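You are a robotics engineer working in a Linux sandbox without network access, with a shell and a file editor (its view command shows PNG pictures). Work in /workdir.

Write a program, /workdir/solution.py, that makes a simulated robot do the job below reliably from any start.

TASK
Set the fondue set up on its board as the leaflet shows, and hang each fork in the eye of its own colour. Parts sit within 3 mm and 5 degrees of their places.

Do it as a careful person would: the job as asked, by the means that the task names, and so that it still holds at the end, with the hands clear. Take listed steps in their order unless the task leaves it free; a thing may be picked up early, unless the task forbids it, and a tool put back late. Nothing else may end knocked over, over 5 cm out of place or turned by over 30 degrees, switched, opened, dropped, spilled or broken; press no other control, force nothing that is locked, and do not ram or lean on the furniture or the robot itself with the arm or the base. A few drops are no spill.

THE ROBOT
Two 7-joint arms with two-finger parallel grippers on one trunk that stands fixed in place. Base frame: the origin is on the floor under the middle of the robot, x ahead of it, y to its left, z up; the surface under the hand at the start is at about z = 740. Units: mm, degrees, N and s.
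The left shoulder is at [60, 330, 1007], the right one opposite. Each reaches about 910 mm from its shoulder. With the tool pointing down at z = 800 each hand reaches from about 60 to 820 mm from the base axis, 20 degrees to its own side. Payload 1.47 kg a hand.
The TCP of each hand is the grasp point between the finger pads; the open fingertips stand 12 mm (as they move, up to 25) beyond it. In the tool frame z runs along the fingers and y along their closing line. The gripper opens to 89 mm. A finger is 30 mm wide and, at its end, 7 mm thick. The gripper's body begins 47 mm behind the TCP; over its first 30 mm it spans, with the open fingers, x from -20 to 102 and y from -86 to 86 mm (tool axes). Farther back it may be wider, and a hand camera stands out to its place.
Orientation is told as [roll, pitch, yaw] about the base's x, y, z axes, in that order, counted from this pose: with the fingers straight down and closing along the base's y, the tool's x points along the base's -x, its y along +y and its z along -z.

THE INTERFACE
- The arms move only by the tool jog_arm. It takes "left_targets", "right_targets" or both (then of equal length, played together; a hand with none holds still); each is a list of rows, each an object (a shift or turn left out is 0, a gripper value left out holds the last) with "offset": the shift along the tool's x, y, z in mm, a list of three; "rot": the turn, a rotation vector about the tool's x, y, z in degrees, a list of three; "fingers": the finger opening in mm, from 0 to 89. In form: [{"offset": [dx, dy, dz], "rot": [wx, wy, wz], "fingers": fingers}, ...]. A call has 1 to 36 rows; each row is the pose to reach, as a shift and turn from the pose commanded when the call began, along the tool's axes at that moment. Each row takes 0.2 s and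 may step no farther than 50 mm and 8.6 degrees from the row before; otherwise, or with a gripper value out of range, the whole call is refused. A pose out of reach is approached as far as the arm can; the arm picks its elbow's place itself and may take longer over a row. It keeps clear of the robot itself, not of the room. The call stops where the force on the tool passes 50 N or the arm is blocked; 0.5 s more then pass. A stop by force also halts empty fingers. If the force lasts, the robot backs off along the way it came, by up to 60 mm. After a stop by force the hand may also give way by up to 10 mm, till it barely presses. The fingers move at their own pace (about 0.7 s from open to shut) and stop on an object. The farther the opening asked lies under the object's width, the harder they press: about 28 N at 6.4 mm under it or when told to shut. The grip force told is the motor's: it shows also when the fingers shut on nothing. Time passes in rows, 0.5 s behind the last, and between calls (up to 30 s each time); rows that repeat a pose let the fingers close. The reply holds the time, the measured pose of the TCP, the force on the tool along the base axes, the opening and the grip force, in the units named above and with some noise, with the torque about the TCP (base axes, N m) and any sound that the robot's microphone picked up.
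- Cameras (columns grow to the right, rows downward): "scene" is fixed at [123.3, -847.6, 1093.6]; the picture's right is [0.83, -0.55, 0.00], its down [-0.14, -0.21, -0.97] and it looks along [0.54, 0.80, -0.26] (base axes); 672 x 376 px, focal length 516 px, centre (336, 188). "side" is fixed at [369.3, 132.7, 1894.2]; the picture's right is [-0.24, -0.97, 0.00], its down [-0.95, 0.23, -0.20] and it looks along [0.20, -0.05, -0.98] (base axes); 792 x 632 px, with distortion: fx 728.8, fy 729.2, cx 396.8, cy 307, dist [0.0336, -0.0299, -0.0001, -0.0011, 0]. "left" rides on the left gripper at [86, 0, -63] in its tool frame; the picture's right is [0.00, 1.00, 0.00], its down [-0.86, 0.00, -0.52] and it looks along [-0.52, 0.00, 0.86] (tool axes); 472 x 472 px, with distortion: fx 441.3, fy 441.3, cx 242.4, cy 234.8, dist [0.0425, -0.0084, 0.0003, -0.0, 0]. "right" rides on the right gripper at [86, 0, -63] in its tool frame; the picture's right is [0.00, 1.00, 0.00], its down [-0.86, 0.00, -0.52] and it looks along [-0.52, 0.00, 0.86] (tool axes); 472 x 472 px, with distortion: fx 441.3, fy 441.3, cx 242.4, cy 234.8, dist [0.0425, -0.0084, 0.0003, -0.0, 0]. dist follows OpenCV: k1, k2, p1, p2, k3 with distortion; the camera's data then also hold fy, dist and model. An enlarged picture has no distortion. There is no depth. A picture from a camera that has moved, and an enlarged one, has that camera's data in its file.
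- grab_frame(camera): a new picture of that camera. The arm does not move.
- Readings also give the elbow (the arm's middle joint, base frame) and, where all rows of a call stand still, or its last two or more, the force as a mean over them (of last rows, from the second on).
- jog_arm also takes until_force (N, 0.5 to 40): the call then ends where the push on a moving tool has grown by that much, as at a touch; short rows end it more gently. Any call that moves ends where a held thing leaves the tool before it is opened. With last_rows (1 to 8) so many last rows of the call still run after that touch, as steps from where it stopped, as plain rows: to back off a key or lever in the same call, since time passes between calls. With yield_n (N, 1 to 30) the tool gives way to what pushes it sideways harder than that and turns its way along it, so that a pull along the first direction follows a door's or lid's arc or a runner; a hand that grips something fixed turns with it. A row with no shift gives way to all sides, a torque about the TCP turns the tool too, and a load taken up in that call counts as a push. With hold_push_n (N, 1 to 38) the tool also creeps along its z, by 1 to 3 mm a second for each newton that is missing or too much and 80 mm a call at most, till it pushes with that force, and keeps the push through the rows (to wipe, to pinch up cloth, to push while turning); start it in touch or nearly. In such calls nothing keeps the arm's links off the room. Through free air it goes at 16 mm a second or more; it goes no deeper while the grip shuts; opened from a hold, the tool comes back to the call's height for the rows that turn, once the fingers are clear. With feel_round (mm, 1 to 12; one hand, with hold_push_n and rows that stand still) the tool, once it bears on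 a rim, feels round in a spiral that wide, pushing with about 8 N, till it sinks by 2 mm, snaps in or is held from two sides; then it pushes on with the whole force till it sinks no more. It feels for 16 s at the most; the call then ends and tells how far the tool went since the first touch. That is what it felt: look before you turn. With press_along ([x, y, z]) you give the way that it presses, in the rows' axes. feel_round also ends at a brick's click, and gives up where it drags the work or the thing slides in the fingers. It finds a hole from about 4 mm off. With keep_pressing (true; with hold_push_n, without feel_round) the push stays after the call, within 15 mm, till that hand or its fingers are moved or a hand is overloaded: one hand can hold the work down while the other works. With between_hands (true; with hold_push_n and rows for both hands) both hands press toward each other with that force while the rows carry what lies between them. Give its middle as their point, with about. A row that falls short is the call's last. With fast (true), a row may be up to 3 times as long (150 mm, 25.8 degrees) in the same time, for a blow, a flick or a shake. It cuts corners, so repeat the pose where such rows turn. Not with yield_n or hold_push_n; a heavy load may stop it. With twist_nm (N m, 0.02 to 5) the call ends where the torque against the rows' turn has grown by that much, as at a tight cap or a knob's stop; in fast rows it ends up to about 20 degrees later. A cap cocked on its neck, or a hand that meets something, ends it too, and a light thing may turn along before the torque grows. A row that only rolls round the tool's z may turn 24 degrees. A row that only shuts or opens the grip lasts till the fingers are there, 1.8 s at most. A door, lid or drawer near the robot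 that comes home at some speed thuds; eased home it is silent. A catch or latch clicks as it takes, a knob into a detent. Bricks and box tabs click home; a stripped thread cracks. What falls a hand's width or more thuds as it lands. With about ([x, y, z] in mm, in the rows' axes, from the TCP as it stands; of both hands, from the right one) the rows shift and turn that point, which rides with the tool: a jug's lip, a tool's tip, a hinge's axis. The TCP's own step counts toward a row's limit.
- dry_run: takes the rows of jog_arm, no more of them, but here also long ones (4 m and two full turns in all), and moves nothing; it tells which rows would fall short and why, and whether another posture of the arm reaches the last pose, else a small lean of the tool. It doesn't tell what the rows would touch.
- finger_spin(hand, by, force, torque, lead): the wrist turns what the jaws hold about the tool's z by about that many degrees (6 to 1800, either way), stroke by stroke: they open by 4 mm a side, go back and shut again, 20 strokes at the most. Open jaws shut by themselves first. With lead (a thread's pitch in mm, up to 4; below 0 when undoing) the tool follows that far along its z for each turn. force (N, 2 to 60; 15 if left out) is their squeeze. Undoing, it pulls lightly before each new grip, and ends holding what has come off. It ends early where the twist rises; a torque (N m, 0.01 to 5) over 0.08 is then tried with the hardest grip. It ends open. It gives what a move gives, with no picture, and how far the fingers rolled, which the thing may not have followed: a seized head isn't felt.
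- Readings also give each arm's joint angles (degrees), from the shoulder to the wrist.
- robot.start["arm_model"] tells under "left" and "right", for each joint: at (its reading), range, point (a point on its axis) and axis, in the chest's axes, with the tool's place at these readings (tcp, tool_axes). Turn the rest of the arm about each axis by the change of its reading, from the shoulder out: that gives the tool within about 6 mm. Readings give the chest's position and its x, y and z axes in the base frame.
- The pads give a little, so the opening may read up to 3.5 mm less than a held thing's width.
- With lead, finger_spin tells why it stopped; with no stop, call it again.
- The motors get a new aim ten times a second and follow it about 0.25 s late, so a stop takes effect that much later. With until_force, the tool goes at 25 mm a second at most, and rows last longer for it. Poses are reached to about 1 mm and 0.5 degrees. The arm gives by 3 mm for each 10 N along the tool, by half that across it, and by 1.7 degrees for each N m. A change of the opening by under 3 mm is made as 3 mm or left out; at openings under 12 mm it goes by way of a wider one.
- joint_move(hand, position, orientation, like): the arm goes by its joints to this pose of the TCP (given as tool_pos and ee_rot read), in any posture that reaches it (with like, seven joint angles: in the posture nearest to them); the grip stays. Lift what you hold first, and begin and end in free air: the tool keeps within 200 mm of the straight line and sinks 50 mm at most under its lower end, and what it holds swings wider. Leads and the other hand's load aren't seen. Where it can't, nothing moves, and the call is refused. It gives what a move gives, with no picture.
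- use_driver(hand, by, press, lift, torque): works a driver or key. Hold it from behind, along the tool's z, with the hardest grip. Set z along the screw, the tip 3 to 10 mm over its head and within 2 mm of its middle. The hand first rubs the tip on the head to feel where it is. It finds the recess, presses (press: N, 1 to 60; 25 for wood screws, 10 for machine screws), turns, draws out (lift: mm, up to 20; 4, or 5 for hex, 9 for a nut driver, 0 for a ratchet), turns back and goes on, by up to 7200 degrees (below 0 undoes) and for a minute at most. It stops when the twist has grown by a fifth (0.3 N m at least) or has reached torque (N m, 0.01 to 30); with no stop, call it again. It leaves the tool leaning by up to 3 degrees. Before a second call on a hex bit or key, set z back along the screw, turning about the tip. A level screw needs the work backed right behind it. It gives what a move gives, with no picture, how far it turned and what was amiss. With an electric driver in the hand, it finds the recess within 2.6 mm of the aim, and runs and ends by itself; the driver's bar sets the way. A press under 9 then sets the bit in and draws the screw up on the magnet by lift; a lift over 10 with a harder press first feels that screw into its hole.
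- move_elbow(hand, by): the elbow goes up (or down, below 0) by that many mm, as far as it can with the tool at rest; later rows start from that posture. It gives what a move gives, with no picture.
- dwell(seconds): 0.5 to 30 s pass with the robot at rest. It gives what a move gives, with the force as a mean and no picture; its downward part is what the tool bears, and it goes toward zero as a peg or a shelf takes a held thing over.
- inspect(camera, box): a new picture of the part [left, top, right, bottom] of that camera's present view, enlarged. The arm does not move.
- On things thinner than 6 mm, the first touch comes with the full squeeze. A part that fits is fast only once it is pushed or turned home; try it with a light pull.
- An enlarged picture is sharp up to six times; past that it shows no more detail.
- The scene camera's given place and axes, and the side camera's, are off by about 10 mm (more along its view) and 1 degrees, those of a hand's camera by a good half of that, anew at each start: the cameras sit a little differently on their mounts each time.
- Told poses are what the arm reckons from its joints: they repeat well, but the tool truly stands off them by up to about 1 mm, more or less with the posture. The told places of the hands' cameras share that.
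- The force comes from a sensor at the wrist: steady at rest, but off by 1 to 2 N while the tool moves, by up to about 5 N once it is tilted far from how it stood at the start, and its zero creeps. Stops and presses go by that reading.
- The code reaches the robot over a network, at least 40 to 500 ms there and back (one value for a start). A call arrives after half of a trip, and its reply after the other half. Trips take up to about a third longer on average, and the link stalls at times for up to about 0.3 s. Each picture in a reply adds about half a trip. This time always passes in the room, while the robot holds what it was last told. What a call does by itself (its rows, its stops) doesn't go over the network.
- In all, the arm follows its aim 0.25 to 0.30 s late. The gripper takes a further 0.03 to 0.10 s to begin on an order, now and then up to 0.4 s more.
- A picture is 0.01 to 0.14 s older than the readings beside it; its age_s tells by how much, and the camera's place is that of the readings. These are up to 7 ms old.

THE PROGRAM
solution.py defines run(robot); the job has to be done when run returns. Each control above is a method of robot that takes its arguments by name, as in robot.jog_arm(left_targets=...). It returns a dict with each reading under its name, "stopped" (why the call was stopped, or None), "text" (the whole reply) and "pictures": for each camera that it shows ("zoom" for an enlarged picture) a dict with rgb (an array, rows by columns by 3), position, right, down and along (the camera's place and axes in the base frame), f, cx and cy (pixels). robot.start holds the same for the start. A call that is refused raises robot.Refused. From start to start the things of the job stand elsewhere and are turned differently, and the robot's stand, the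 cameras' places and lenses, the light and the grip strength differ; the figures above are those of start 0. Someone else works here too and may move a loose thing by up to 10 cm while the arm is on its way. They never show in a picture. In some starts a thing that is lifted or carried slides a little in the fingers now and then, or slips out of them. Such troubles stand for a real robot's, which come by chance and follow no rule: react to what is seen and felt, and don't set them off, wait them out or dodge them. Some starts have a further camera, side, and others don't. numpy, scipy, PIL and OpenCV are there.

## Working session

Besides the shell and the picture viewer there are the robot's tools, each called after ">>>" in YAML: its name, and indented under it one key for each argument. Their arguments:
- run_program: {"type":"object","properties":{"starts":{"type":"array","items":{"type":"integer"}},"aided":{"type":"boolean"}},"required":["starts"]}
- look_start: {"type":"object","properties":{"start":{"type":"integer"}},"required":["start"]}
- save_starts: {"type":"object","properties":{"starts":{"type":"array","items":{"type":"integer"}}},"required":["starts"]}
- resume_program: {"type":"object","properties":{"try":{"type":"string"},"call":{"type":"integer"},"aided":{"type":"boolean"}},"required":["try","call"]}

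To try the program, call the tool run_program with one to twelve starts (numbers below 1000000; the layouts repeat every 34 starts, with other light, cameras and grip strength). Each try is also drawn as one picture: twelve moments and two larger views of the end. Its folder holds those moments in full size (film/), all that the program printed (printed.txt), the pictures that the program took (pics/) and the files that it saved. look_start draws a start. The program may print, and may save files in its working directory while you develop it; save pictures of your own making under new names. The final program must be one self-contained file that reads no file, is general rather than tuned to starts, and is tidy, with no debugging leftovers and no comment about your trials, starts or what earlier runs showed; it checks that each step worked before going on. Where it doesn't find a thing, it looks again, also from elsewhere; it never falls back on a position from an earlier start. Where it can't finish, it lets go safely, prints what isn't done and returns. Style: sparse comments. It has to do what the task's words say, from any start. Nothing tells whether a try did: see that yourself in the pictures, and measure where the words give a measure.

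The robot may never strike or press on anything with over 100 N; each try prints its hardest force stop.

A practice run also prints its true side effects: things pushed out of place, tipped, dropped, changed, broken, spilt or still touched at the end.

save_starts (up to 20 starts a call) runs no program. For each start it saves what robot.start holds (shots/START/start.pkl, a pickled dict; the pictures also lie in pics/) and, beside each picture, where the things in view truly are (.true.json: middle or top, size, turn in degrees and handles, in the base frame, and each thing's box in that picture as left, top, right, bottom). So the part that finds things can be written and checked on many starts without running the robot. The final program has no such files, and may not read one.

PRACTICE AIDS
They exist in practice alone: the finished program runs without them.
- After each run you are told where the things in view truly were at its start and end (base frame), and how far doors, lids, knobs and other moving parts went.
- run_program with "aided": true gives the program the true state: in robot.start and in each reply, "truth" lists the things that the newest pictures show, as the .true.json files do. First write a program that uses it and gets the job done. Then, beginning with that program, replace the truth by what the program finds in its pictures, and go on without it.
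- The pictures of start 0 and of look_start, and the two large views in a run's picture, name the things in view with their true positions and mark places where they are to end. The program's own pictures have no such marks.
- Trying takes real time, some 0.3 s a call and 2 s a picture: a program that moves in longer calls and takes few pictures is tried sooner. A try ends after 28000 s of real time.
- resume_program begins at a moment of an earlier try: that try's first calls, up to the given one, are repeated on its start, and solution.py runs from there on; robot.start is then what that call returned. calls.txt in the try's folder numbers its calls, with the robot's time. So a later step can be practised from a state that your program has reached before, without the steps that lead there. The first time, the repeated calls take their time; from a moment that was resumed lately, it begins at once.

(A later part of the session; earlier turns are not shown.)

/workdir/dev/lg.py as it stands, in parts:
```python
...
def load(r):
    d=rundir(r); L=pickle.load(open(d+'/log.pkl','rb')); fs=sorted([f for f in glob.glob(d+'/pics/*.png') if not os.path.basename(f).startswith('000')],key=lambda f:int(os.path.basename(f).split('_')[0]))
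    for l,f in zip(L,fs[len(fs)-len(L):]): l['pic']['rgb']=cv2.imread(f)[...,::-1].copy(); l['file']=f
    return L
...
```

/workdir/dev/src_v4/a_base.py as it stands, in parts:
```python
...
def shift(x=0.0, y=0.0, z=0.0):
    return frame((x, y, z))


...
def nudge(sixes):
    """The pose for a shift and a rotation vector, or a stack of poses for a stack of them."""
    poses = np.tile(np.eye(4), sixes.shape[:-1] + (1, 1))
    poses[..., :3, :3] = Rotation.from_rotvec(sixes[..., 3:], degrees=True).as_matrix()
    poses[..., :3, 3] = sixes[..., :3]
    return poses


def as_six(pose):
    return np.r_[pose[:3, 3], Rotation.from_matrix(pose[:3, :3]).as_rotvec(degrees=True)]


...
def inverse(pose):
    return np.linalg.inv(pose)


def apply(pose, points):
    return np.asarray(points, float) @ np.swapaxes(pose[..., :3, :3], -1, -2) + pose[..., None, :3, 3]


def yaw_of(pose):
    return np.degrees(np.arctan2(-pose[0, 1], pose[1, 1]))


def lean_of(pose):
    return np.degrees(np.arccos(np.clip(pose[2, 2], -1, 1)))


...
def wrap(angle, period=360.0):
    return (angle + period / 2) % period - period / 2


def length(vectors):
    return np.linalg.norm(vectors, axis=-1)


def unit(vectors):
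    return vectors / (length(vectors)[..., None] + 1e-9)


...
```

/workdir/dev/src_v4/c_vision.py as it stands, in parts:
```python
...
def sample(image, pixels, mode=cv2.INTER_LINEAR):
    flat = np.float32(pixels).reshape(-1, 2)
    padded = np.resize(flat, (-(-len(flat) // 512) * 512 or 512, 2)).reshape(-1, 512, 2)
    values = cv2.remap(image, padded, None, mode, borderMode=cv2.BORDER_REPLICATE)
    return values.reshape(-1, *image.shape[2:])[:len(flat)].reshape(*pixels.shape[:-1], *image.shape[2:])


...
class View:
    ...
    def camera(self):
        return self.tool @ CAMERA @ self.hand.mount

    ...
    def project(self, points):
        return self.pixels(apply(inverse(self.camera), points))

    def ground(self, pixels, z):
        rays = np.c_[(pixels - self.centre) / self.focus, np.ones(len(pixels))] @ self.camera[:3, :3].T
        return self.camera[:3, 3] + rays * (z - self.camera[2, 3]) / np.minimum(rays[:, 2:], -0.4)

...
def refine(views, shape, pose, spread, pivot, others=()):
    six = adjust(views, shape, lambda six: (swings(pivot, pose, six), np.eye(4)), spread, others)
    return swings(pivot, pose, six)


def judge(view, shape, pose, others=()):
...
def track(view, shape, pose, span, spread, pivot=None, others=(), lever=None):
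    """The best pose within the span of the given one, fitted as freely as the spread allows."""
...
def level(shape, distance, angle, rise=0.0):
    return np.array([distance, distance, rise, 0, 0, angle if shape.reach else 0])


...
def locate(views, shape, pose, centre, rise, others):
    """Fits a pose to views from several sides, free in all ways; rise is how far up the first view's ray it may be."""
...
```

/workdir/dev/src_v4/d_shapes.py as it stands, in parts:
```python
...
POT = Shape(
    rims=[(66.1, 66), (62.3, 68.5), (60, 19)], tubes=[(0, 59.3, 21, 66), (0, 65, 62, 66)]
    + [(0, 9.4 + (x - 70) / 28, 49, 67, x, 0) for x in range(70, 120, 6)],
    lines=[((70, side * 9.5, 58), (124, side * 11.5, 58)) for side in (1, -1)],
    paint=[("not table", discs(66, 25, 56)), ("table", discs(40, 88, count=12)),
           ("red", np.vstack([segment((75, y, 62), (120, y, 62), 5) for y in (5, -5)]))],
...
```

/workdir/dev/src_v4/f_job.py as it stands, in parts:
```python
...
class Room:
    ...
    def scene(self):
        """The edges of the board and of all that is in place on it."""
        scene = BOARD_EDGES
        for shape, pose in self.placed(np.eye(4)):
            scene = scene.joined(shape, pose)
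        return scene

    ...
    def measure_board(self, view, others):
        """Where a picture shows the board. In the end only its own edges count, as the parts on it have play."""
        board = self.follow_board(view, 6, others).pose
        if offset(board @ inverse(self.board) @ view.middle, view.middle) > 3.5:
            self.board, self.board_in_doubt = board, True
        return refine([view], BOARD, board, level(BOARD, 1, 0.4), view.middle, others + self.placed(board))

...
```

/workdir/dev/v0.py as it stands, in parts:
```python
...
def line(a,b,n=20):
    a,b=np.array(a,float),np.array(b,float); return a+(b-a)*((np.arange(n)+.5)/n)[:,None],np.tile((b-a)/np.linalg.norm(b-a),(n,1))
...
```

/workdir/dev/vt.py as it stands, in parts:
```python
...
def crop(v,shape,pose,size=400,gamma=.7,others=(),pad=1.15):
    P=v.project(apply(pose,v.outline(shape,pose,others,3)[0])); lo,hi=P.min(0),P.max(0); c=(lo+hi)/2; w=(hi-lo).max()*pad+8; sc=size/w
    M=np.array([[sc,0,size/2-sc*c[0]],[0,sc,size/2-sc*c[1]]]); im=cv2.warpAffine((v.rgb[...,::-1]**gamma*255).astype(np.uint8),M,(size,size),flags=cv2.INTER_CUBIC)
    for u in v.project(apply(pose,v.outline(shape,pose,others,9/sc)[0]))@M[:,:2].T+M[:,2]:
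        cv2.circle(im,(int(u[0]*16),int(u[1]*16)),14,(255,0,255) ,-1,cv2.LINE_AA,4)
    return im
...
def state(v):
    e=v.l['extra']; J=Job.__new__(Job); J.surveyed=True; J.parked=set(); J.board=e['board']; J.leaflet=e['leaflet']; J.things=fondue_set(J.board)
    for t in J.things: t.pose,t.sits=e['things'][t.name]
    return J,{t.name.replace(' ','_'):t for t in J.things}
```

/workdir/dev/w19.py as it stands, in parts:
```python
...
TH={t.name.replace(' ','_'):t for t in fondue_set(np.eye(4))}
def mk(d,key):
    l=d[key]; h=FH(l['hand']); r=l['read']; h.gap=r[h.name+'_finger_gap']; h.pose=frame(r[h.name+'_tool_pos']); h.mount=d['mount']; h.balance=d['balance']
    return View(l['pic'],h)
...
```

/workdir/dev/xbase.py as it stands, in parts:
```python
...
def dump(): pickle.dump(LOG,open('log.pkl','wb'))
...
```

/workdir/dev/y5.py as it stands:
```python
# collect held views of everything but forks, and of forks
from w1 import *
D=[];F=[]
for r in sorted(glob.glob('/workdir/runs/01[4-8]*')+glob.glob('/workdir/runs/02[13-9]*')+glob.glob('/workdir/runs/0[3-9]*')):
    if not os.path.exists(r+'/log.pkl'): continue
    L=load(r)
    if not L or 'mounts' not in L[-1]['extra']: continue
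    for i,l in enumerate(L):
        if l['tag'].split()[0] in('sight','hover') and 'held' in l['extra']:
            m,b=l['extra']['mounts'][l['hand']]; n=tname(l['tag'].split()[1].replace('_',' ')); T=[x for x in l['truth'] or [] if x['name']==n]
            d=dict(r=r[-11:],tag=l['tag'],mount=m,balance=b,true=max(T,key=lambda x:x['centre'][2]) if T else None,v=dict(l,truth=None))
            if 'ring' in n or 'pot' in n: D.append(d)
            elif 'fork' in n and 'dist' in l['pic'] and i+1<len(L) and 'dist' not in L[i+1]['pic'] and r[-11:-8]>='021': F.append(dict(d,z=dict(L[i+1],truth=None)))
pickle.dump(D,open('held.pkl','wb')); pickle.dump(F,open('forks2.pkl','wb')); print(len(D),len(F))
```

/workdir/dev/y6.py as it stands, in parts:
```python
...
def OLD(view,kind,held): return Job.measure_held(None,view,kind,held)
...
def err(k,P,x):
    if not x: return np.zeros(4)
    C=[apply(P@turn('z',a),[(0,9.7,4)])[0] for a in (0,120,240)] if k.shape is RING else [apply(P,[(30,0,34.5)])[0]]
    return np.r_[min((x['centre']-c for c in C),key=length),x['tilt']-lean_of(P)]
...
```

```bash
cd /workdir/dev; export OMP_NUM_THREADS=1; python y5.py; cat > y18.py <<'E'
from y6 import *
ims=[]
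for d in pickle.load(open('held.pkl','rb')):
    if 'pot' not in d['tag']: continue
    v=mk(d,'v'); k=TH['pot'].kind; held=d['v']['extra']['held']; P=OLD(v,k,held); e=err(k,P,d['true']); x=d['true']
    print(d['r'],d['v']['call'],d['tag'][:5],d['v']['hand'][0],'tilt %.0f'%(180-lean_of(v.tool)),'side',np.sign(held[1,3]),'gap',v.gap,'moved',as_six(inverse(v.tool@shift(z=16))@P@inverse(held)@shift(z=16)).round(1),'err',(v.tool[:3,:3].T@e[:3]).round(1),'tilt %.0f/%.1f'%(x['tilt'],lean_of(P)),'yaw %.1f'%wrap(x['yaw']-90-yaw_of(P)),'e%.2f'%judge(v,k.shape,P).edges)
E
python y18.py
```

```text
139 146
014_start44 230 sight l tilt 18 side 1.0 gap 8.8 moved [-0.   0.2 -1.9 -0.  -0.3  2.2] err [-1.4 -1.6  1.4] tilt 1/0.4 yaw -1.1 e0.70
014_start44 232 hover l tilt 18 side 1.0 gap 8.8 moved [-0.   0.   0.1  0.1  0.   0.1] err [-1.2 -1.9  1. ] tilt 0/0.1 yaw -2.9 e0.69
014_start45 417 sight l tilt 17 side 1.0 gap 7.7 moved [-0.  -0.2 -0.8 -4.   0.2  3.2] err [0.5 0.2 1.1] tilt 3/3.0 yaw 0.8 e0.68
014_start45 419 hover l tilt 16 side 1.0 gap 7.7 moved [ 0.  -0.2  0.4 -0.2  0.6  0.6] err [ 0.8 -1.6  0.9] tilt 1/0.5 yaw -1.7 e0.74
014_start46 235 sight l tilt 9 side -1.0 gap 7.6 moved [-0.  -0.2  0.7  1.4 -0.4 -1.7] err [ 0.5 -1.9 -0.2] tilt 1/1.3 yaw 1.2 e0.68
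014_start46 237 hover l tilt 8 side -1.0 gap 7.6 moved [-0.   0.  -0.2 -0.1 -0.2  0. ] err [ 0.3 -3.1  0.6] tilt 0/0.0 yaw 3.0 e0.73
014_start47 277 sight l tilt 18 side 1.0 gap 8.1 moved [-1.7  0.   3.   0.   3.3  1.5] err [ 2.  -1.8  0.7] tilt 3/3.6 yaw -2.9 e0.68
014_start47 279 hover l tilt 15 side 1.0 gap 8.1 moved [ 0.  -0.  -0.3 -0.1  0.1 -0.1] err [ 2.3 -2.1  1.3] tilt 0/0.0 yaw -5.2 e0.64
014_start48 246 sight l tilt 31 side 1.0 gap 8.8 moved [-3.9  0.2  2.7 -4.7 -0.5  4.3] err [ 1.2 -0.2 -3.7] tilt 3/2.2 yaw -0.7 e0.59
014_start48 248 hover l tilt 29 side 1.0 gap 8.8 moved [-0.  -0.   0.8  0.2 -0.3  0.5] err [-0.9 -1.2 -5.1] tilt 1/0.6 yaw -5.5 e0.61
014_start48 273 sight l tilt 18 side 1.0 gap 7.5 moved [-0.  -0.5  1.9 -1.6  0.   3.4] err [ 0.9 -0.2 -2. ] tilt 1/1.0 yaw 0.1 e0.67
014_start48 275 hover l tilt 17 side 1.0 gap 7.5 moved [-0.  -0.1  0.  -0.1  0.1  0.1] err [ 0.1 -1.5  0.3] tilt 0/0.4 yaw -2.7 e0.74
014_start49 227 sight l tilt 18 side 1.0 gap 7.8 moved [ 0.  -0.   0.4 -3.9  0.6  3.7] err [0.7 0.7 0.4] tilt 3/3.1 yaw 1.7 e0.71
014_start49 229 hover l tilt 17 side 1.0 gap 7.8 moved [-2.4  0.   3.   0.1  2.   0.1] err [ 1.3 -1.5 -2.5] tilt 2/2.0 yaw -1.9 e0.77
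014_start51 228 sight l tilt 10 side 1.0 gap 7.7 moved [-0.   0.4  0.4 -1.4 -0.4  1.4] err [-0.2  0.8  1.1] tilt 1/1.4 yaw -1.9 e0.64
014_start51 230 hover l tilt 8 side 1.0 gap 7.7 moved [ 0.   0.   0.2 -0.   0.   0. ] err [-0.1  2.1 -0.3] tilt 0/0.0 yaw -3.5 e0.69
016_start52 356 sight l tilt 18 side 1.0 gap 8.3 moved [-0.  -0.4  2.1 -1.3 -0.2  1.6] err [ 0.2 -0.2 -1.4] tilt 1/0.8 yaw -1.3 e0.60
016_start52 358 hover l tilt 17 side 1.0 gap 8.3 moved [-0.  -0.3 -0.9 -0.3  0.1 -0.3] err [ 0.9  0.1 -0.3] tilt 0/0.5 yaw -1.4 e0.68
016_start53 341 sight l tilt 18 side 1.0 gap 8.6 moved [ 0.  -0.2  2.  -2.7  0.1  3.6] err [ 0.5  1.5 -1.4] tilt 2/1.9 yaw 1.7 e0.68
016_start53 343 hover l tilt 16 side 1.0 gap 8.6 moved [ 0.  -0.  -0.   0.3  0.   0. ] err [ 0.4  1.9 -1.6] tilt 0/0.2 yaw 2.2 e0.78
016_start54 302 sight l tilt 18 side -1.0 gap 9.2 moved [-0.1 -0.1  1.9 -1.5 -1.  -5. ] err [ 0.3  1.  -1.2] tilt 3/2.6 yaw 0.5 e0.78
016_start54 304 hover l tilt 20 side -1.0 gap 9.2 moved [-0.  -0.   0.8 -0.3 -0.2 -0.7] err [ 1.5  1.1 -2.2] tilt 1/0.5 yaw -0.5 e0.80
016_start55 332 sight l tilt 18 side 1.0 gap 7.5 moved [ 0.   0.   1.4 -4.1  0.4  3.7] err [0.6 0.7 0.1] tilt 3/3.6 yaw 1.8 e0.71
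016_start55 334 hover l tilt 16 side 1.0 gap 7.5 moved [ 0.  -0.1 -0.2  0.2  0.1 -0. ] err [0.2 0.9 0.1] tilt 0/0.3 yaw 2.6 e0.75
017_start56 232 sight l tilt 31 side -1.0 gap 9.1 moved [-3.1 -0.4  7.3  1.9 -5.5 -6. ] err [  5.7   0.8 -10. ] tilt 2/4.7 yaw 0.6 e0.56
017_start56 234 hover l tilt 36 side -1.0 gap 9.1 moved [-0.  -0.1  0.  -0.2 -0.1 -0.2] err [ 6.5  0.7 -9.9] tilt 6/0.3 yaw 0.4 e0.58
017_start57 272 sight l tilt 17 side 1.0 gap 8.3 moved [-0.  -0.2  1.6 -2.3 -0.   3.1] err [ 0.5  0.4 -1.4] tilt 1/1.4 yaw 1.8 e0.66
017_start57 274 hover l tilt 17 side 1.0 gap 8.3 moved [ 0.  -0.1 -0.1 -0.   0.1 -0. ] err [ 1.   1.  -1.1] tilt 0/0.4 yaw 2.3 e0.72
017_start59 232 sight l tilt 18 side -1.0 gap 7.6 moved [ 0.   0.6  2.   0.5  0.3 -4.4] err [ 2.2 -0.8 -1.9] tilt 1/1.1 yaw -1.6 e0.63
017_start59 234 hover l tilt 18 side -1.0 gap 7.6 moved [ 0.   0.3 -0.   0.5  0.4  0. ] err [ 2.  -1.2 -2.2] tilt 1/0.8 yaw -1.9 e0.73
017_start60 239 sight l tilt 18 side -1.0 gap 8.4 moved [ 0.  -0.  -0.6  1.7  0.3 -1.6] err [-0.3  0.4  0.6] tilt 1/1.4 yaw -0.5 e0.66
017_start60 241 hover l tilt 16 side -1.0 gap 8.4 moved [ 0.   0.  -0.  -0.1 -0.  -0.1] err [0.3 0.4 0.7] tilt 0/0.2 yaw 0.1 e0.72
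017_start60 265 sight l tilt 18 side 1.0 gap 7.2 moved [ 0.  -0.1  0.4 -3.4  0.7  4. ] err [ 2.1  0.4 -3.3] tilt 3/2.5 yaw 0.7 e0.61
017_start60 267 hover l tilt 15 side 1.0 gap 7.2 moved [-0.  -0.  -0.1  0.1  0.1 -0.1] err [ 1.9  0.7 -3.5] tilt 1/0.2 yaw 1.1 e0.70
017_start61 252 sight l tilt 10 side 1.0 gap 7.2 moved [-0.1  0.3  0.3 -1.6 -0.9  1.5] err [0.7 0.6 0.1] tilt 2/1.9 yaw -0.8 e0.66
017_start61 254 hover l tilt 8 side 1.0 gap 7.2 moved [-0.   0.  -0.1  0.1 -0.1 -0.1] err [0.4 0.8 0.7] tilt 0/0.3 yaw -0.7 e0.63
018_start62 230 sight l tilt 10 side -1.0 gap 7.2 moved [-1.  -0.4  5.5  1.  -3.4  0. ] err [-0.4  1.1 -0.7] tilt 4/3.6 yaw 0.4 e0.67
018_start62 232 hover l tilt 10 side -1.0 gap 7.2 moved [ 0.  -0.   0.2 -0.  -0.  -0.1] err [0.5 1.2 0.1] tilt 1/0.3 yaw -0.1 e0.68
018_start64 314 sight l tilt 18 side 1.0 gap 8.4 moved [ 0.  -0.1  1.5 -1.2 -0.1  4. ] err [ 1.6  0.2 -1. ] tilt 0/0.7 yaw 0.6 e0.71
018_start64 316 hover l tilt 17 side 1.0 gap 8.4 moved [ 0.  -0.1 -0.2  0.3 -0.1  0.2] err [ 1.6  0.1 -1.5] tilt 0/0.4 yaw 0.6 e0.74
018_start65 252 sight l tilt 9 side -1.0 gap 7.0 moved [ 0.  -0.6 -0.   2.9 -0.2 -1.3] err [-0.   0.7  2.6] tilt 1/2.8 yaw 0.6 e0.61
018_start65 254 hover l tilt 7 side -1.0 gap 7.4 moved [ 0.  -0.1  0.5 -0.1  0.  -0.2] err [-0.3  0.6  1.8] tilt 2/0.3 yaw 0.4 e0.60
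018_start66 259 sight l tilt 17 side 1.0 gap 8.0 moved [-0.  -0.1  1.5 -4.2 -0.4  4.6] err [ 1.9 -0.5  0.7] tilt 2/2.6 yaw 0.6 e0.69
018_start66 261 hover l tilt 16 side 1.0 gap 8.0 moved [ 0.   0.  -0.1  0.1 -0.1  0.1] err [ 2.2 -0.4  0.4] tilt 0/0.1 yaw 0.4 e0.77
021_start58 273 sight l tilt 18 side -1.0 gap 7.4 moved [-0.  -0.  -1.5  3.5  0.3 -2.1] err [-0.9  0.   3.1] tilt 3/2.9 yaw 0.4 e0.69
021_start58 275 hover l tilt 16 side -1.0 gap 7.4 moved [-0.   0.   0.2 -0.2  0.1 -0.1] err [-0.7 -0.2  2. ] tilt 1/0.3 yaw 0.3 e0.70
023_start67 231 sight l tilt 17 side -1.0 gap 6.8 moved [ 0.   0.2  0.4  2.9  0.6 -1.7] err [ 0.3  0.4 -0. ] tilt 2/2.5 yaw 1.9 e0.65
023_start67 233 hover l tilt 15 side -1.0 gap 6.8 moved [ 0.  -0.  -0.8 -0.4 -0.2  0.4] err [0.1 0.5 0.6] tilt 0/0.5 yaw 2.5 e0.73
023_start68 277 sight l tilt 18 side 1.0 gap 8.5 moved [ 0.  -0.4  1.9 -2.   0.1  2.5] err [-0.  -0.7 -1.8] tilt 1/1.4 yaw 0.5 e0.67
023_start68 279 hover l tilt 17 side 1.0 gap 8.5 moved [ 0.  -0.   1.4  0.1  0.2  1. ] err [ 1.9 -0.1 -3.5] tilt 0/0.5 yaw 0.7 e0.69
023_start69 268 sight l tilt 17 side -1.0 gap 7.2 moved [ 0.   0.2  0.6  3.  -0.  -2.3] err [-0.2  0.1  0.4] tilt 2/2.4 yaw 0.8 e0.77
023_start69 270 hover l tilt 16 side -1.0 gap 7.2 moved [ 0.   0.  -0.1 -0.   0.   0.1] err [-0.8  0.1  0.4] tilt 0/0.3 yaw 0.9 e0.78
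023_start70 237 sight l tilt 31 side 1.0 gap 8.9 moved [-3.  -0.6  6.2 -4.8  0.5  5.8] err [ 4.7 -0.2 -5.6] tilt 3/2.0 yaw 0.6 e0.57
023_start70 239 hover l tilt 29 side 1.0 gap 8.9 moved [-0.  -0.   0.5 -0.3  0.3  1.1] err [ 4.4 -0.  -6. ] tilt 1/0.4 yaw 1.2 e0.57
023_start71 254 sight l tilt 10 side -1.0 gap 7.6 moved [-0.  -0.5  1.1  1.3 -0.3 -2.6] err [ 1.1 -0.  -0.8] tilt 1/1.4 yaw 1.9 e0.66
023_start71 256 hover l tilt 8 side -1.0 gap 8.0 moved [-0.  -0.1  0.3 -0.2 -0.1 -0.2] err [ 1.2 -0.5 -0.7] tilt 0/0.2 yaw 1.8 e0.62
023_start72 259 sight l tilt 10 side 1.0 gap 7.2 moved [-0.  -0.3  1.9 -1.4  0.  -0.9] err [ 1.2  0.8 -1. ] tilt 1/1.3 yaw 0.3 e0.62
023_start72 261 hover l tilt 8 side 1.0 gap 7.2 moved [0.  0.2 1.  0.1 0.1 0.4] err [ 2.2  0.7 -2.4] tilt 0/0.2 yaw 0.6 e0.64
024_start73 259 sight l tilt 18 side 1.0 gap 7.6 moved [ 0.  -0.1 -2.1 -3.7 -0.2  3.1] err [0.5 0.6 3. ] tilt 2/2.9 yaw 2.1 e0.75
024_start73 261 hover l tilt 16 side 1.0 gap 7.6 moved [ 0.   0.1 -0.   0.2 -0.1 -0. ] err [0.  0.5 2.9] tilt 0/0.1 yaw 1.4 e0.78
024_start73 285 sight l tilt 18 side 1.0 gap 7.6 moved [ 0.   0.1 -0.9 -3.7  0.3  3.2] err [0.4 0.9 1.9] tilt 3/2.7 yaw 1.3 e0.70
024_start73 287 hover l tilt 16 side 1.0 gap 7.6 moved [ 0.  -0.  -0.1  0.2 -0.   0. ] err [ 0.3 -0.1  1.3] tilt 0/0.2 yaw 1.2 e0.73
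024_start74 229 sight l tilt 17 side 1.0 gap 8.7 moved [ 0.  -0.1  0.3  0.7  0.4  3.7] err [-0.4  0.8 -0.4] tilt 1/1.9 yaw 0.3 e0.68
024_start74 231 hover l tilt 18 side 1.0 gap 8.7 moved [ 0.  -0.  -0.1  0.3  0.1  0. ] err [-0.3  0.6 -0.7] tilt 0/0.4 yaw 0.5 e0.63
024_start75 256 sight l tilt 18 side 1.0 gap 8.0 moved [ 0.   0.3 -0.5 -2.2 -0.4  2.9] err [ 0.2 -3.4  7.2] tilt 5/1.4 yaw 1.8 e0.66
024_start75 258 hover l tilt 17 side 1.0 gap 8.0 moved [ 0.   0.  -0.2 -0.2 -0.1 -0.1] err [ 0.7 -3.5  8.3] tilt 6/0.2 yaw 2.5 e0.58
024_start75 264 hover l tilt 16 side 1.0 gap 8.0 moved [ 0.   0.  -0.1 -0.6  0.7 -0.2] err [ 2.2 -2.6  8.9] tilt 6/0.3 yaw 3.6 e0.57
024_start75 270 hover l tilt 16 side 1.0 gap 7.6 moved [ 0.  -0.1  0.4  0.1  0.2  0.5] err [ 4.  -1.   8.9] tilt 7/0.6 yaw 4.6 e0.51
024_start75 316 sight l tilt 17 side 1.0 gap 7.6 moved [ 0.  -0.3  2.  -0.1  0.5  4.6] err [ 1.1  0.3 -1.8] tilt 1/1.6 yaw 1.4 e0.66
024_start75 318 hover l tilt 17 side 1.0 gap 7.6 moved [ 0.   0.   0.  -0.   0.1 -0. ] err [ 1.6  0.4 -1.9] tilt 0/0.3 yaw 1.5 e0.71
024_start77 239 sight l tilt 18 side -1.0 gap 8.0 moved [-0.1 -0.   1.5  3.7 -0.5 -3.1] err [ 1.7 -0.4  0.6] tilt 3/2.7 yaw 2.1 e0.78
024_start77 241 hover l tilt 16 side -1.0 gap 8.0 moved [ 0.  -0.  -0.  -0.1 -0.1 -0. ] err [ 1.9 -0.5 -0.2] tilt 1/0.3 yaw 2.3 e0.73
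024_start78 255 sight l tilt 18 side 1.0 gap 8.1 moved [-2.4 -0.5  3.1  2.3  2.8  4.6] err [ 1.7  0.8 -2.8] tilt 4/4.8 yaw 1.0 e0.63
024_start78 257 hover l tilt 17 side 1.0 gap 8.1 moved [ 0.   0.1  0.4 -0.2  0.1  0.1] err [ 1.8  0.8 -4. ] tilt 0/0.2 yaw 1.0 e0.68
```

```bash
cd /workdir/dev; cat > y19.py <<'E'
from w1 import *
import copy
f='potviews.pkl'
if not os.path.exists(f):
    D=[]
    for r in sorted(glob.glob('/workdir/runs/01[6-8]*')+glob.glob('/workdir/runs/02[134]*')):
        if not os.path.exists(r+'/log.pkl'): continue
        L=load(r)
        for l in L:
            if l['tag']=='examine pot' and l['extra']['pose'][2,3]>800:
                m,b=l['extra']['mounts'][l['hand']]; D.append(dict(r=r[-11:],mount=m,balance=b,v=l))
    pickle.dump(D,open(f,'wb'))
from w19 import mk
if __name__=='__main__':
  E=[]; ims=[]; rng=np.random.default_rng(1)
  for d in pickle.load(open(f,'rb')):
    v=mk(d,'v'); v.l=d['v']; J,T=state(v); t=T['pot']; place=J.board@t.place; S=POT.bare; J.board_in_doubt=False
    b=J.measure_board(v,[(S,place)]); o=[(J.scene(),b)]
    rest=track(v,S,b@t.place,level(S,4,4),level(S,2,2),others=o).pose
    g=rest@shift(z=48)@nudge(rng.normal(size=6)*(4,4,4,4,4,3))@shift(z=-48)
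    t0=time.time(); P=locate([v],S,g,48,0,o); P=refine([v],S,P,(3,3,3,3,3,3),P@shift(z=48),o)
    e=P[:3,3]-rest[:3,3]; ray=unit(rest[:3,3]-v.camera[:3,3]); E.append((*e,e@ray,lean_of(P),wrap(yaw_of(P)-yaw_of(rest))))
    print(d['r'],d['v']['call'],d['v']['hand'][0],'rest rel',(inverse(b@t.place)@rest)[:2,3],'%.1f'%wrap(yaw_of(rest)-yaw_of(b@t.place)),'free',np.array(E[-1]),'e%.2f %.1fs'%(judge(v,S,P,o).edges,time.time()-t0),flush=True)
    if len(ims)<6: ims.append(crop(v,S,P,470))
  print(np.mean(E,0),np.std(E,0)); cv2.imwrite('m.png',np.vstack([np.hstack(ims[:3]),np.hstack(ims[3:])]))
E
OMP_NUM_THREADS=1 python y19.py
```

```text
016_start52 366 l rest rel [-0.27 -1.08] -2.8 free [ 1.3  -1.97 -6.08  6.44  0.19  0.72] e0.90 0.2s
016_start52 370 l rest rel [-0.58 -1.04] -0.9 free [ 1.33  0.28  0.3   0.47  1.25 -0.31] e0.86 0.2s
016_start53 351 l rest rel [-0.47 -1.17] 0.0 free [-0.4  -1.34 -0.62  1.06  1.   -0.41] e0.85 0.2s
016_start53 355 l rest rel [-1.73 -0.58] 1.9 free [ 2.7   0.62 -6.2   6.71  0.24  0.07] e0.87 0.2s
016_start54 312 l rest rel [ 1.56 -1.59] -2.3 free [ 0.13 -1.6  -1.67  2.15  0.64  0.04] e0.87 0.3s
016_start54 327 l rest rel [ 0.43 -1.08] -0.5 free [ 2.42  1.32 -6.07  6.61  0.36 -0.18] e0.86 0.2s
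016_start55 342 l rest rel [-0.01 -0.94] -0.0 free [ 0.97 -1.92 -5.54  5.88  0.3   0.81] e0.88 0.2s
016_start55 345 l rest rel [-0.51 -0.65] 1.8 free [ 1.74  0.25 -1.37  2.09  1.11  0.08] e0.83 0.2s
017_start56 242 l rest rel [-2.83  0.98] 0.6 free [-0.64 -0.58 -1.23  1.32  0.54 -0.41] e0.86 0.3s
017_start56 246 l rest rel [-1.93  0.74] -0.8 free [ 1.78 -0.08 -6.14  6.33  0.42 -0.04] e0.81 0.2s
017_start57 282 l rest rel [-1.19 -0.53] -0.2 free [ 1.29 -2.05 -6.14  6.54  0.06  0.69] e0.89 0.2s
017_start57 285 l rest rel [-1.11 -1.15] 2.5 free [ 0.85  0.45 -1.27  1.58  0.47  0.08] e0.87 0.2s
017_start59 242 l rest rel [-1.49 -0.81] -3.0 free [ 0.56 -0.93 -0.79  1.23  0.6   0.22] e0.88 0.2s
017_start59 245 l rest rel [-0.82 -0.94] -0.6 free [ 2.97  0.58 -5.87  6.57  0.5  -0.11] e0.86 0.2s
017_start60 249 l rest rel [-1.18 -0.64] -2.4 free [ 1.47 -2.1  -5.5   6.03  0.32  0.52] e0.88 0.2s
017_start60 253 l rest rel [-0.97  0.08] -0.2 free [ 2.65  1.09 -4.83  5.6   0.6  -0.24] e0.86 0.2s
017_start60 275 l rest rel [-1.83 -1.19] -1.1 free [ 1.47 -2.54 -5.73  6.43  0.5   0.53] e0.89 0.2s
017_start60 279 l rest rel [-1.56 -0.75] 0.9 free [ 0.86 -0.19  0.04  0.38  0.91  0.04] e0.84 0.2s
017_start61 262 l rest rel [ 0.12 -0.39] -2.4 free [ 2.93 -0.47 -3.37  3.81  1.56  1.07] e0.83 0.2s
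017_start61 277 l rest rel [-0.81  0.12] -0.4 free [ 1.59  0.35 -1.17  1.86  0.98 -0.11] e0.86 0.2s
018_start62 240 l rest rel [ 0.96 -0.37] -2.3 free [ 1.54 -2.04 -5.53  6.01  0.74  0.55] e0.89 0.2s
018_start62 244 l rest rel [0.06 0.48] -0.2 free [ 2.73  0.73 -5.95  6.52  0.42 -0.01] e0.86 0.2s
018_start64 324 l rest rel [-0.03 -0.05] -1.3 free [ 0.04 -0.58 -0.27  0.51  0.49  0.14] e0.85 0.2s
018_start64 327 l rest rel [0.31 0.43] 1.2 free [ 3.16  0.48 -5.63  6.47  0.75  0.02] e0.84 0.2s
018_start65 263 l rest rel [-0.8  -1.42] -1.8 free [ 1.75 -1.97 -6.29  6.73  0.4   0.74] e0.91 0.2s
018_start65 267 l rest rel [-1.02 -0.96] 0.8 free [ 0.78  0.72  0.21  0.36  0.96 -0.02] e0.88 0.2s
018_start66 269 l rest rel [0.21 1.54] -1.1 free [ 1.31 -2.33 -6.67  7.11  0.25  0.47] e0.89 0.2s
018_start66 272 l rest rel [0.07 1.53] 1.1 free [ 1.34  0.78 -1.57  2.1   0.88  0.11] e0.84 0.2s
021_start58 283 l rest rel [-0.27 -0.16] -1.9 free [ 0.09 -0.22  0.45 -0.28  0.4  -0.34] e0.86 0.2s
021_start58 286 l rest rel [-1.08 -0.51] -0.1 free [ 2.61  0.63 -5.44  6.04  0.41 -0.18] e0.85 0.2s
023_start67 242 l rest rel [0.3  0.32] 0.3 free [-0.26 -0.22  0.28 -0.21  0.38 -0.12] e0.86 0.2s
023_start67 246 l rest rel [-0.83  0.58] 1.9 free [ 2.5   1.33 -5.42  6.08  0.45 -0.21] e0.86 0.2s
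023_start68 287 l rest rel [-1.47 -0.42] -0.5 free [-0.28 -0.68 -0.62  0.77  0.6  -0.6 ] e0.87 0.2s
023_start68 291 l rest rel [-1.25 -0.27] 1.1 free [ 1.3  -0.16 -0.05  0.7   1.18 -0.07] e0.86 0.2s
023_start69 278 l rest rel [-0.72  1.77] -1.6 free [ 1.47 -2.21 -5.57  6.13  0.22  0.94] e0.89 0.2s
023_start69 281 l rest rel [-1.19  1.2 ] 1.3 free [ 1.61  0.62 -1.15  1.91  1.11 -0.17] e0.87 0.2s
023_start70 247 l rest rel [-0.31 -2.8 ] -1.1 free [ 1.62 -1.95 -5.53  6.03  0.62  0.82] e0.89 0.2s
023_start70 251 l rest rel [-0.61 -2.1 ] 1.8 free [ 3.11  1.1  -6.28  7.06  0.5   0.1 ] e0.86 0.2s
023_start71 265 l rest rel [ 0.95 -1.66] -0.1 free [-0.19  0.02  0.41 -0.4   0.24 -0.27] e0.83 0.2s
023_start71 269 l rest rel [ 1.82 -1.45] 2.4 free [ 2.76  1.09 -5.32  6.07  0.66  0.01] e0.86 0.2s
023_start72 269 l rest rel [-0.06  2.17] -1.7 free [ 1.9  -2.26 -6.93  7.46  0.2   0.82] e0.88 0.2s
023_start72 272 l rest rel [-1.29  0.98] -0.3 free [ 2.58  0.98 -6.04  6.59  0.17 -0.21] e0.87 0.2s
024_start73 270 l rest rel [-0.59  0.6 ] -0.1 free [ 1.56 -2.68 -6.77  7.4   0.35  1.02] e0.89 0.2s
024_start73 273 l rest rel [-0.46  0.47] 2.9 free [ 2.92  0.78 -6.41  7.03  0.35 -0.05] e0.86 0.2s
024_start73 295 l rest rel [-0.33  0.04] -0.3 free [ 0.24 -0.73 -0.56  0.87  0.42 -0.67] e0.86 0.3s
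024_start73 298 l rest rel [-0.28 -0.17] 2.0 free [ 3.02  0.9  -6.61  7.26  0.33  0.  ] e0.87 0.2s
024_start74 239 l rest rel [ 0.5  -0.76] -1.1 free [ 1.72 -1.81 -6.31  6.71  0.18  0.51] e0.89 0.2s
024_start74 242 l rest rel [ 0.04 -0.85] 0.5 free [ 0.85  1.82 -3.    3.36  0.88  0.09] e0.87 0.2s
024_start75 326 l rest rel [-0.42 -2.73] 0.1 free [ 2.36 -1.67 -2.88  3.79  1.11  0.56] e0.86 0.2s
024_start75 330 l rest rel [-0.94 -1.93] 1.8 free [ 0.69 -0.2  -0.15  0.45  0.71  0.09] e0.86 0.2s
024_start77 249 l rest rel [ 0.91 -0.36] 0.4 free [ 1.58 -2.7  -6.21  6.94  0.4   0.69] e0.91 0.3s
024_start77 253 l rest rel [-0.63 -0.37] 1.9 free [ 0.81 -0.07 -0.02  0.43  0.86 -0.01] e0.87 0.2s
024_start78 265 l rest rel [-1.4  -1.15] -0.7 free [ 2.16 -0.93 -2.33  2.91  1.08  0.53] e0.87 0.3s
024_start78 283 l rest rel [-1.18 -0.66] 1.9 free [ 3.34  0.99 -6.33  7.21  0.42  0.12] e0.86 0.3s
[ 1.53 -0.43 -3.63  4.13  0.59  0.16] [1.04 1.26 2.66 2.75 0.33 0.42]
```

View /workdir/dev/m.png

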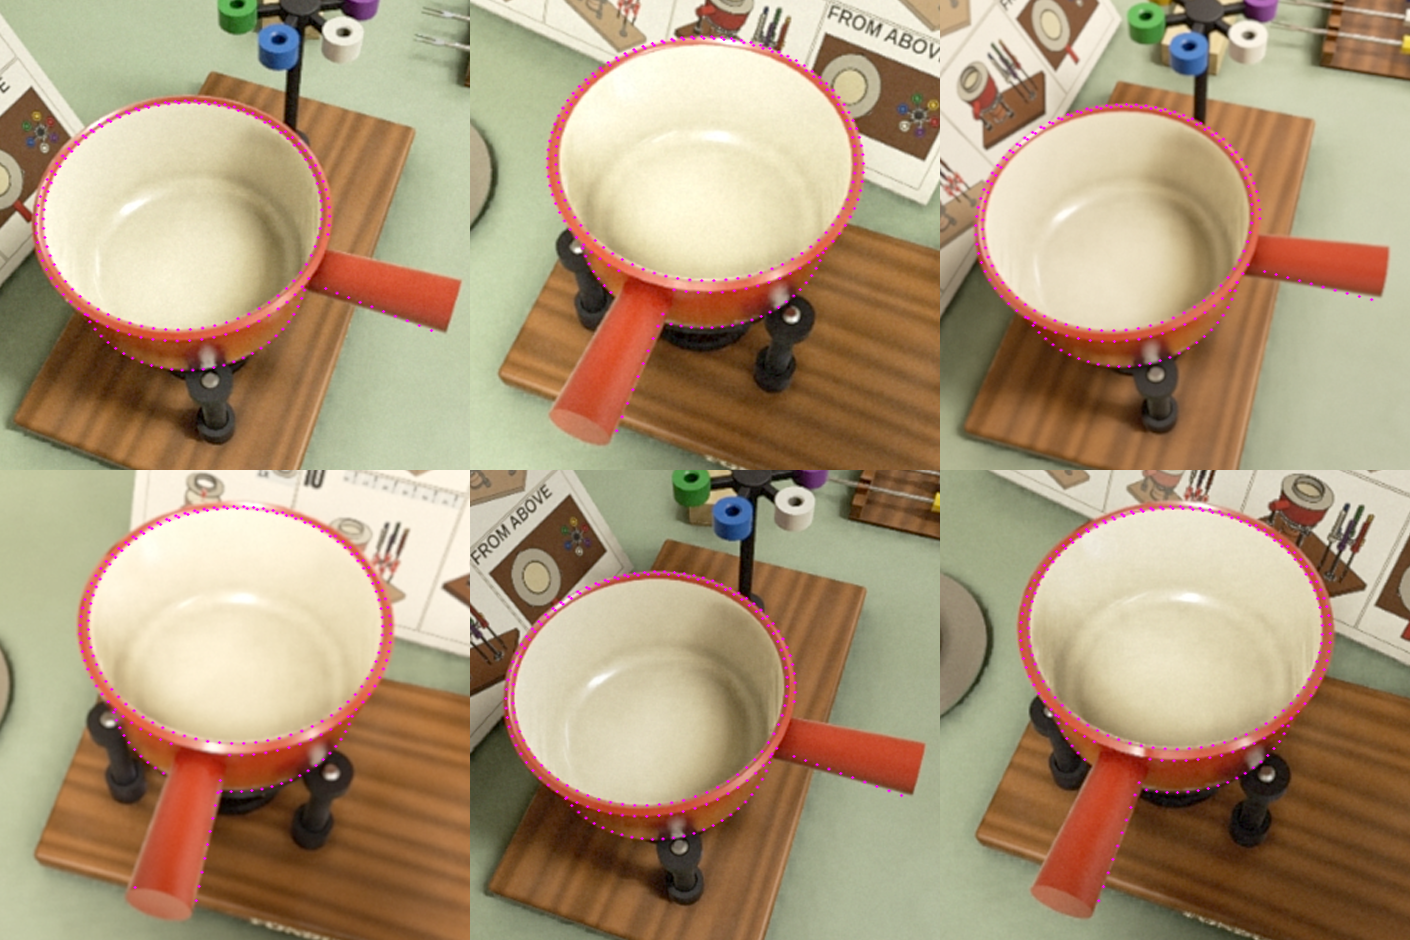

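```bash
cd /workdir/dev; cat > y20.py <<'E'
from y19 import *
D=pickle.load(open(f,'rb')); P=[]
for d in D:
    v=mk(d,'v'); v.l=d['v']; J,T=state(v); t=T['pot']; place=J.board@t.place; S=POT.bare; J.board_in_doubt=False
    b=J.measure_board(v,[(S,place)]); rest=track(v,S,b@t.place,level(S,4,4),level(S,2,2),others=[(J.scene(),b)]).pose
    P.append((d['r'],v,rest,b))
pairs=[(P[i],P[i+1]) for i in range(0,len(P),2)]
# boundary pixels cream -> red along radial lines
def boundary(v,rest):
    ang=np.radians(np.arange(0,360,4)); rs=np.arange(54,72,.1)
    pts=np.stack([np.outer(np.cos(ang),rs),np.outer(np.sin(ang),rs),np.full((len(ang),len(rs)),67.)],-1)
    px=v.project(apply(rest,pts.reshape(-1,3))).reshape(len(ang),len(rs),2); lab=sample(v.lab,px,cv2.INTER_CUBIC)
    g=length(np.gradient(lab,axis=1)); da=np.gradient(lab[...,1],axis=1)
    i=(g*(da>0)).argmax(1); k=np.arange(len(ang)); return px[k,i],g[k,i]>.5,ang
B=[(v,rest,*boundary(v,rest)) for pr in pairs for _,v,rest,_ in pr]
def res(x):
    out=[]
    for n,(v,rest,px,ok,ang) in enumerate(B):
        c=B[n//2*2][1][:2,3]+x[2+n//2*2:4+n//2*2]
        r=length(v.ground(undist(v,px[ok]),830+x[1])[:,:2]-c)-x[0]; out.append(r)
    return out
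def undist(v,px):
    f=(px-v.centre)/v.focus; g=f.copy()
    for _ in range(4): s=(g**2).sum(1,keepdims=True); g=f/(1+s*(v.distortion[0]+v.distortion[1]*s))
    return g*v.focus+v.centre
s=least_squares(lambda x:np.concatenate(res(x)),np.r_[61,67,np.zeros(len(B))],loss='soft_l1',f_scale=.2); print(s.x[:2],np.median(np.abs(s.fun))); print(s.x[2:].reshape(-1,2).mean(0),s.x[2:].reshape(-1,2).std(0))
R=res(s.x); A=np.concatenate([wrap(np.degrees(ang[ok])+yaw_of(rest)-np.degrees(np.arctan2(*(v.camera-rest)[[1,0],3]))) for v,rest,px,ok,ang in B]); R=np.concatenate(R)
print([ '%.2f'%np.median(R[(np.abs(A)>=a)&(np.abs(A)<a+20)]) for a in range(0,180,20)])
pickle.dump([(B[n//2*2][1][:2,3]+s.x[2+n//2*2:4+n//2*2]) for n in range(len(B))],open('potc.pkl','wb'))
# radial profile image by angle from the camera direction, averaged
acc=[]
for n,(v,rest,*_) in enumerate(B):
    c=B[n//2*2][1][:2,3]+s.x[2+n//2*2:4+n//2*2]; a0=np.arctan2(*(v.camera-rest)[[1,0],3]); ang=a0+np.radians(np.arange(-180,180,.3)); rs=np.arange(52,92,.08)
    pts=np.stack([c[0]+np.outer(rs,np.cos(ang)),c[1]+np.outer(rs,np.sin(ang)),np.full((len(rs),len(ang)),830+s.x[1])],-1)
    acc.append(sample(v.rgb,v.project(pts.reshape(-1,3)).reshape(*pts.shape[:2],2),cv2.INTER_CUBIC))
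im=(np.clip(np.median(acc,0),0,1)[...,::-1]*255).astype(np.uint8).copy()
for r in range(54,92,2): y=int((r-52)/.08); cv2.line(im,(0,y),(14,y),(255,0,0)); cv2.line(im,(295,y),(305,y),(255,0,0)); cv2.putText(im,str(r),(16,y+4),0,.4,(255,0,0))
cv2.imwrite('m.png',im)
E
OMP_NUM_THREADS=1 python y20.py
```

```text
[61.71 65.48] 0.35691739326572147
[ 0.11 -0.18] [0.19 0.29]
['0.33', '0.16', '-0.08', '-0.34', '-0.24', '-0.09', '0.05', '0.21', '0.16']
```

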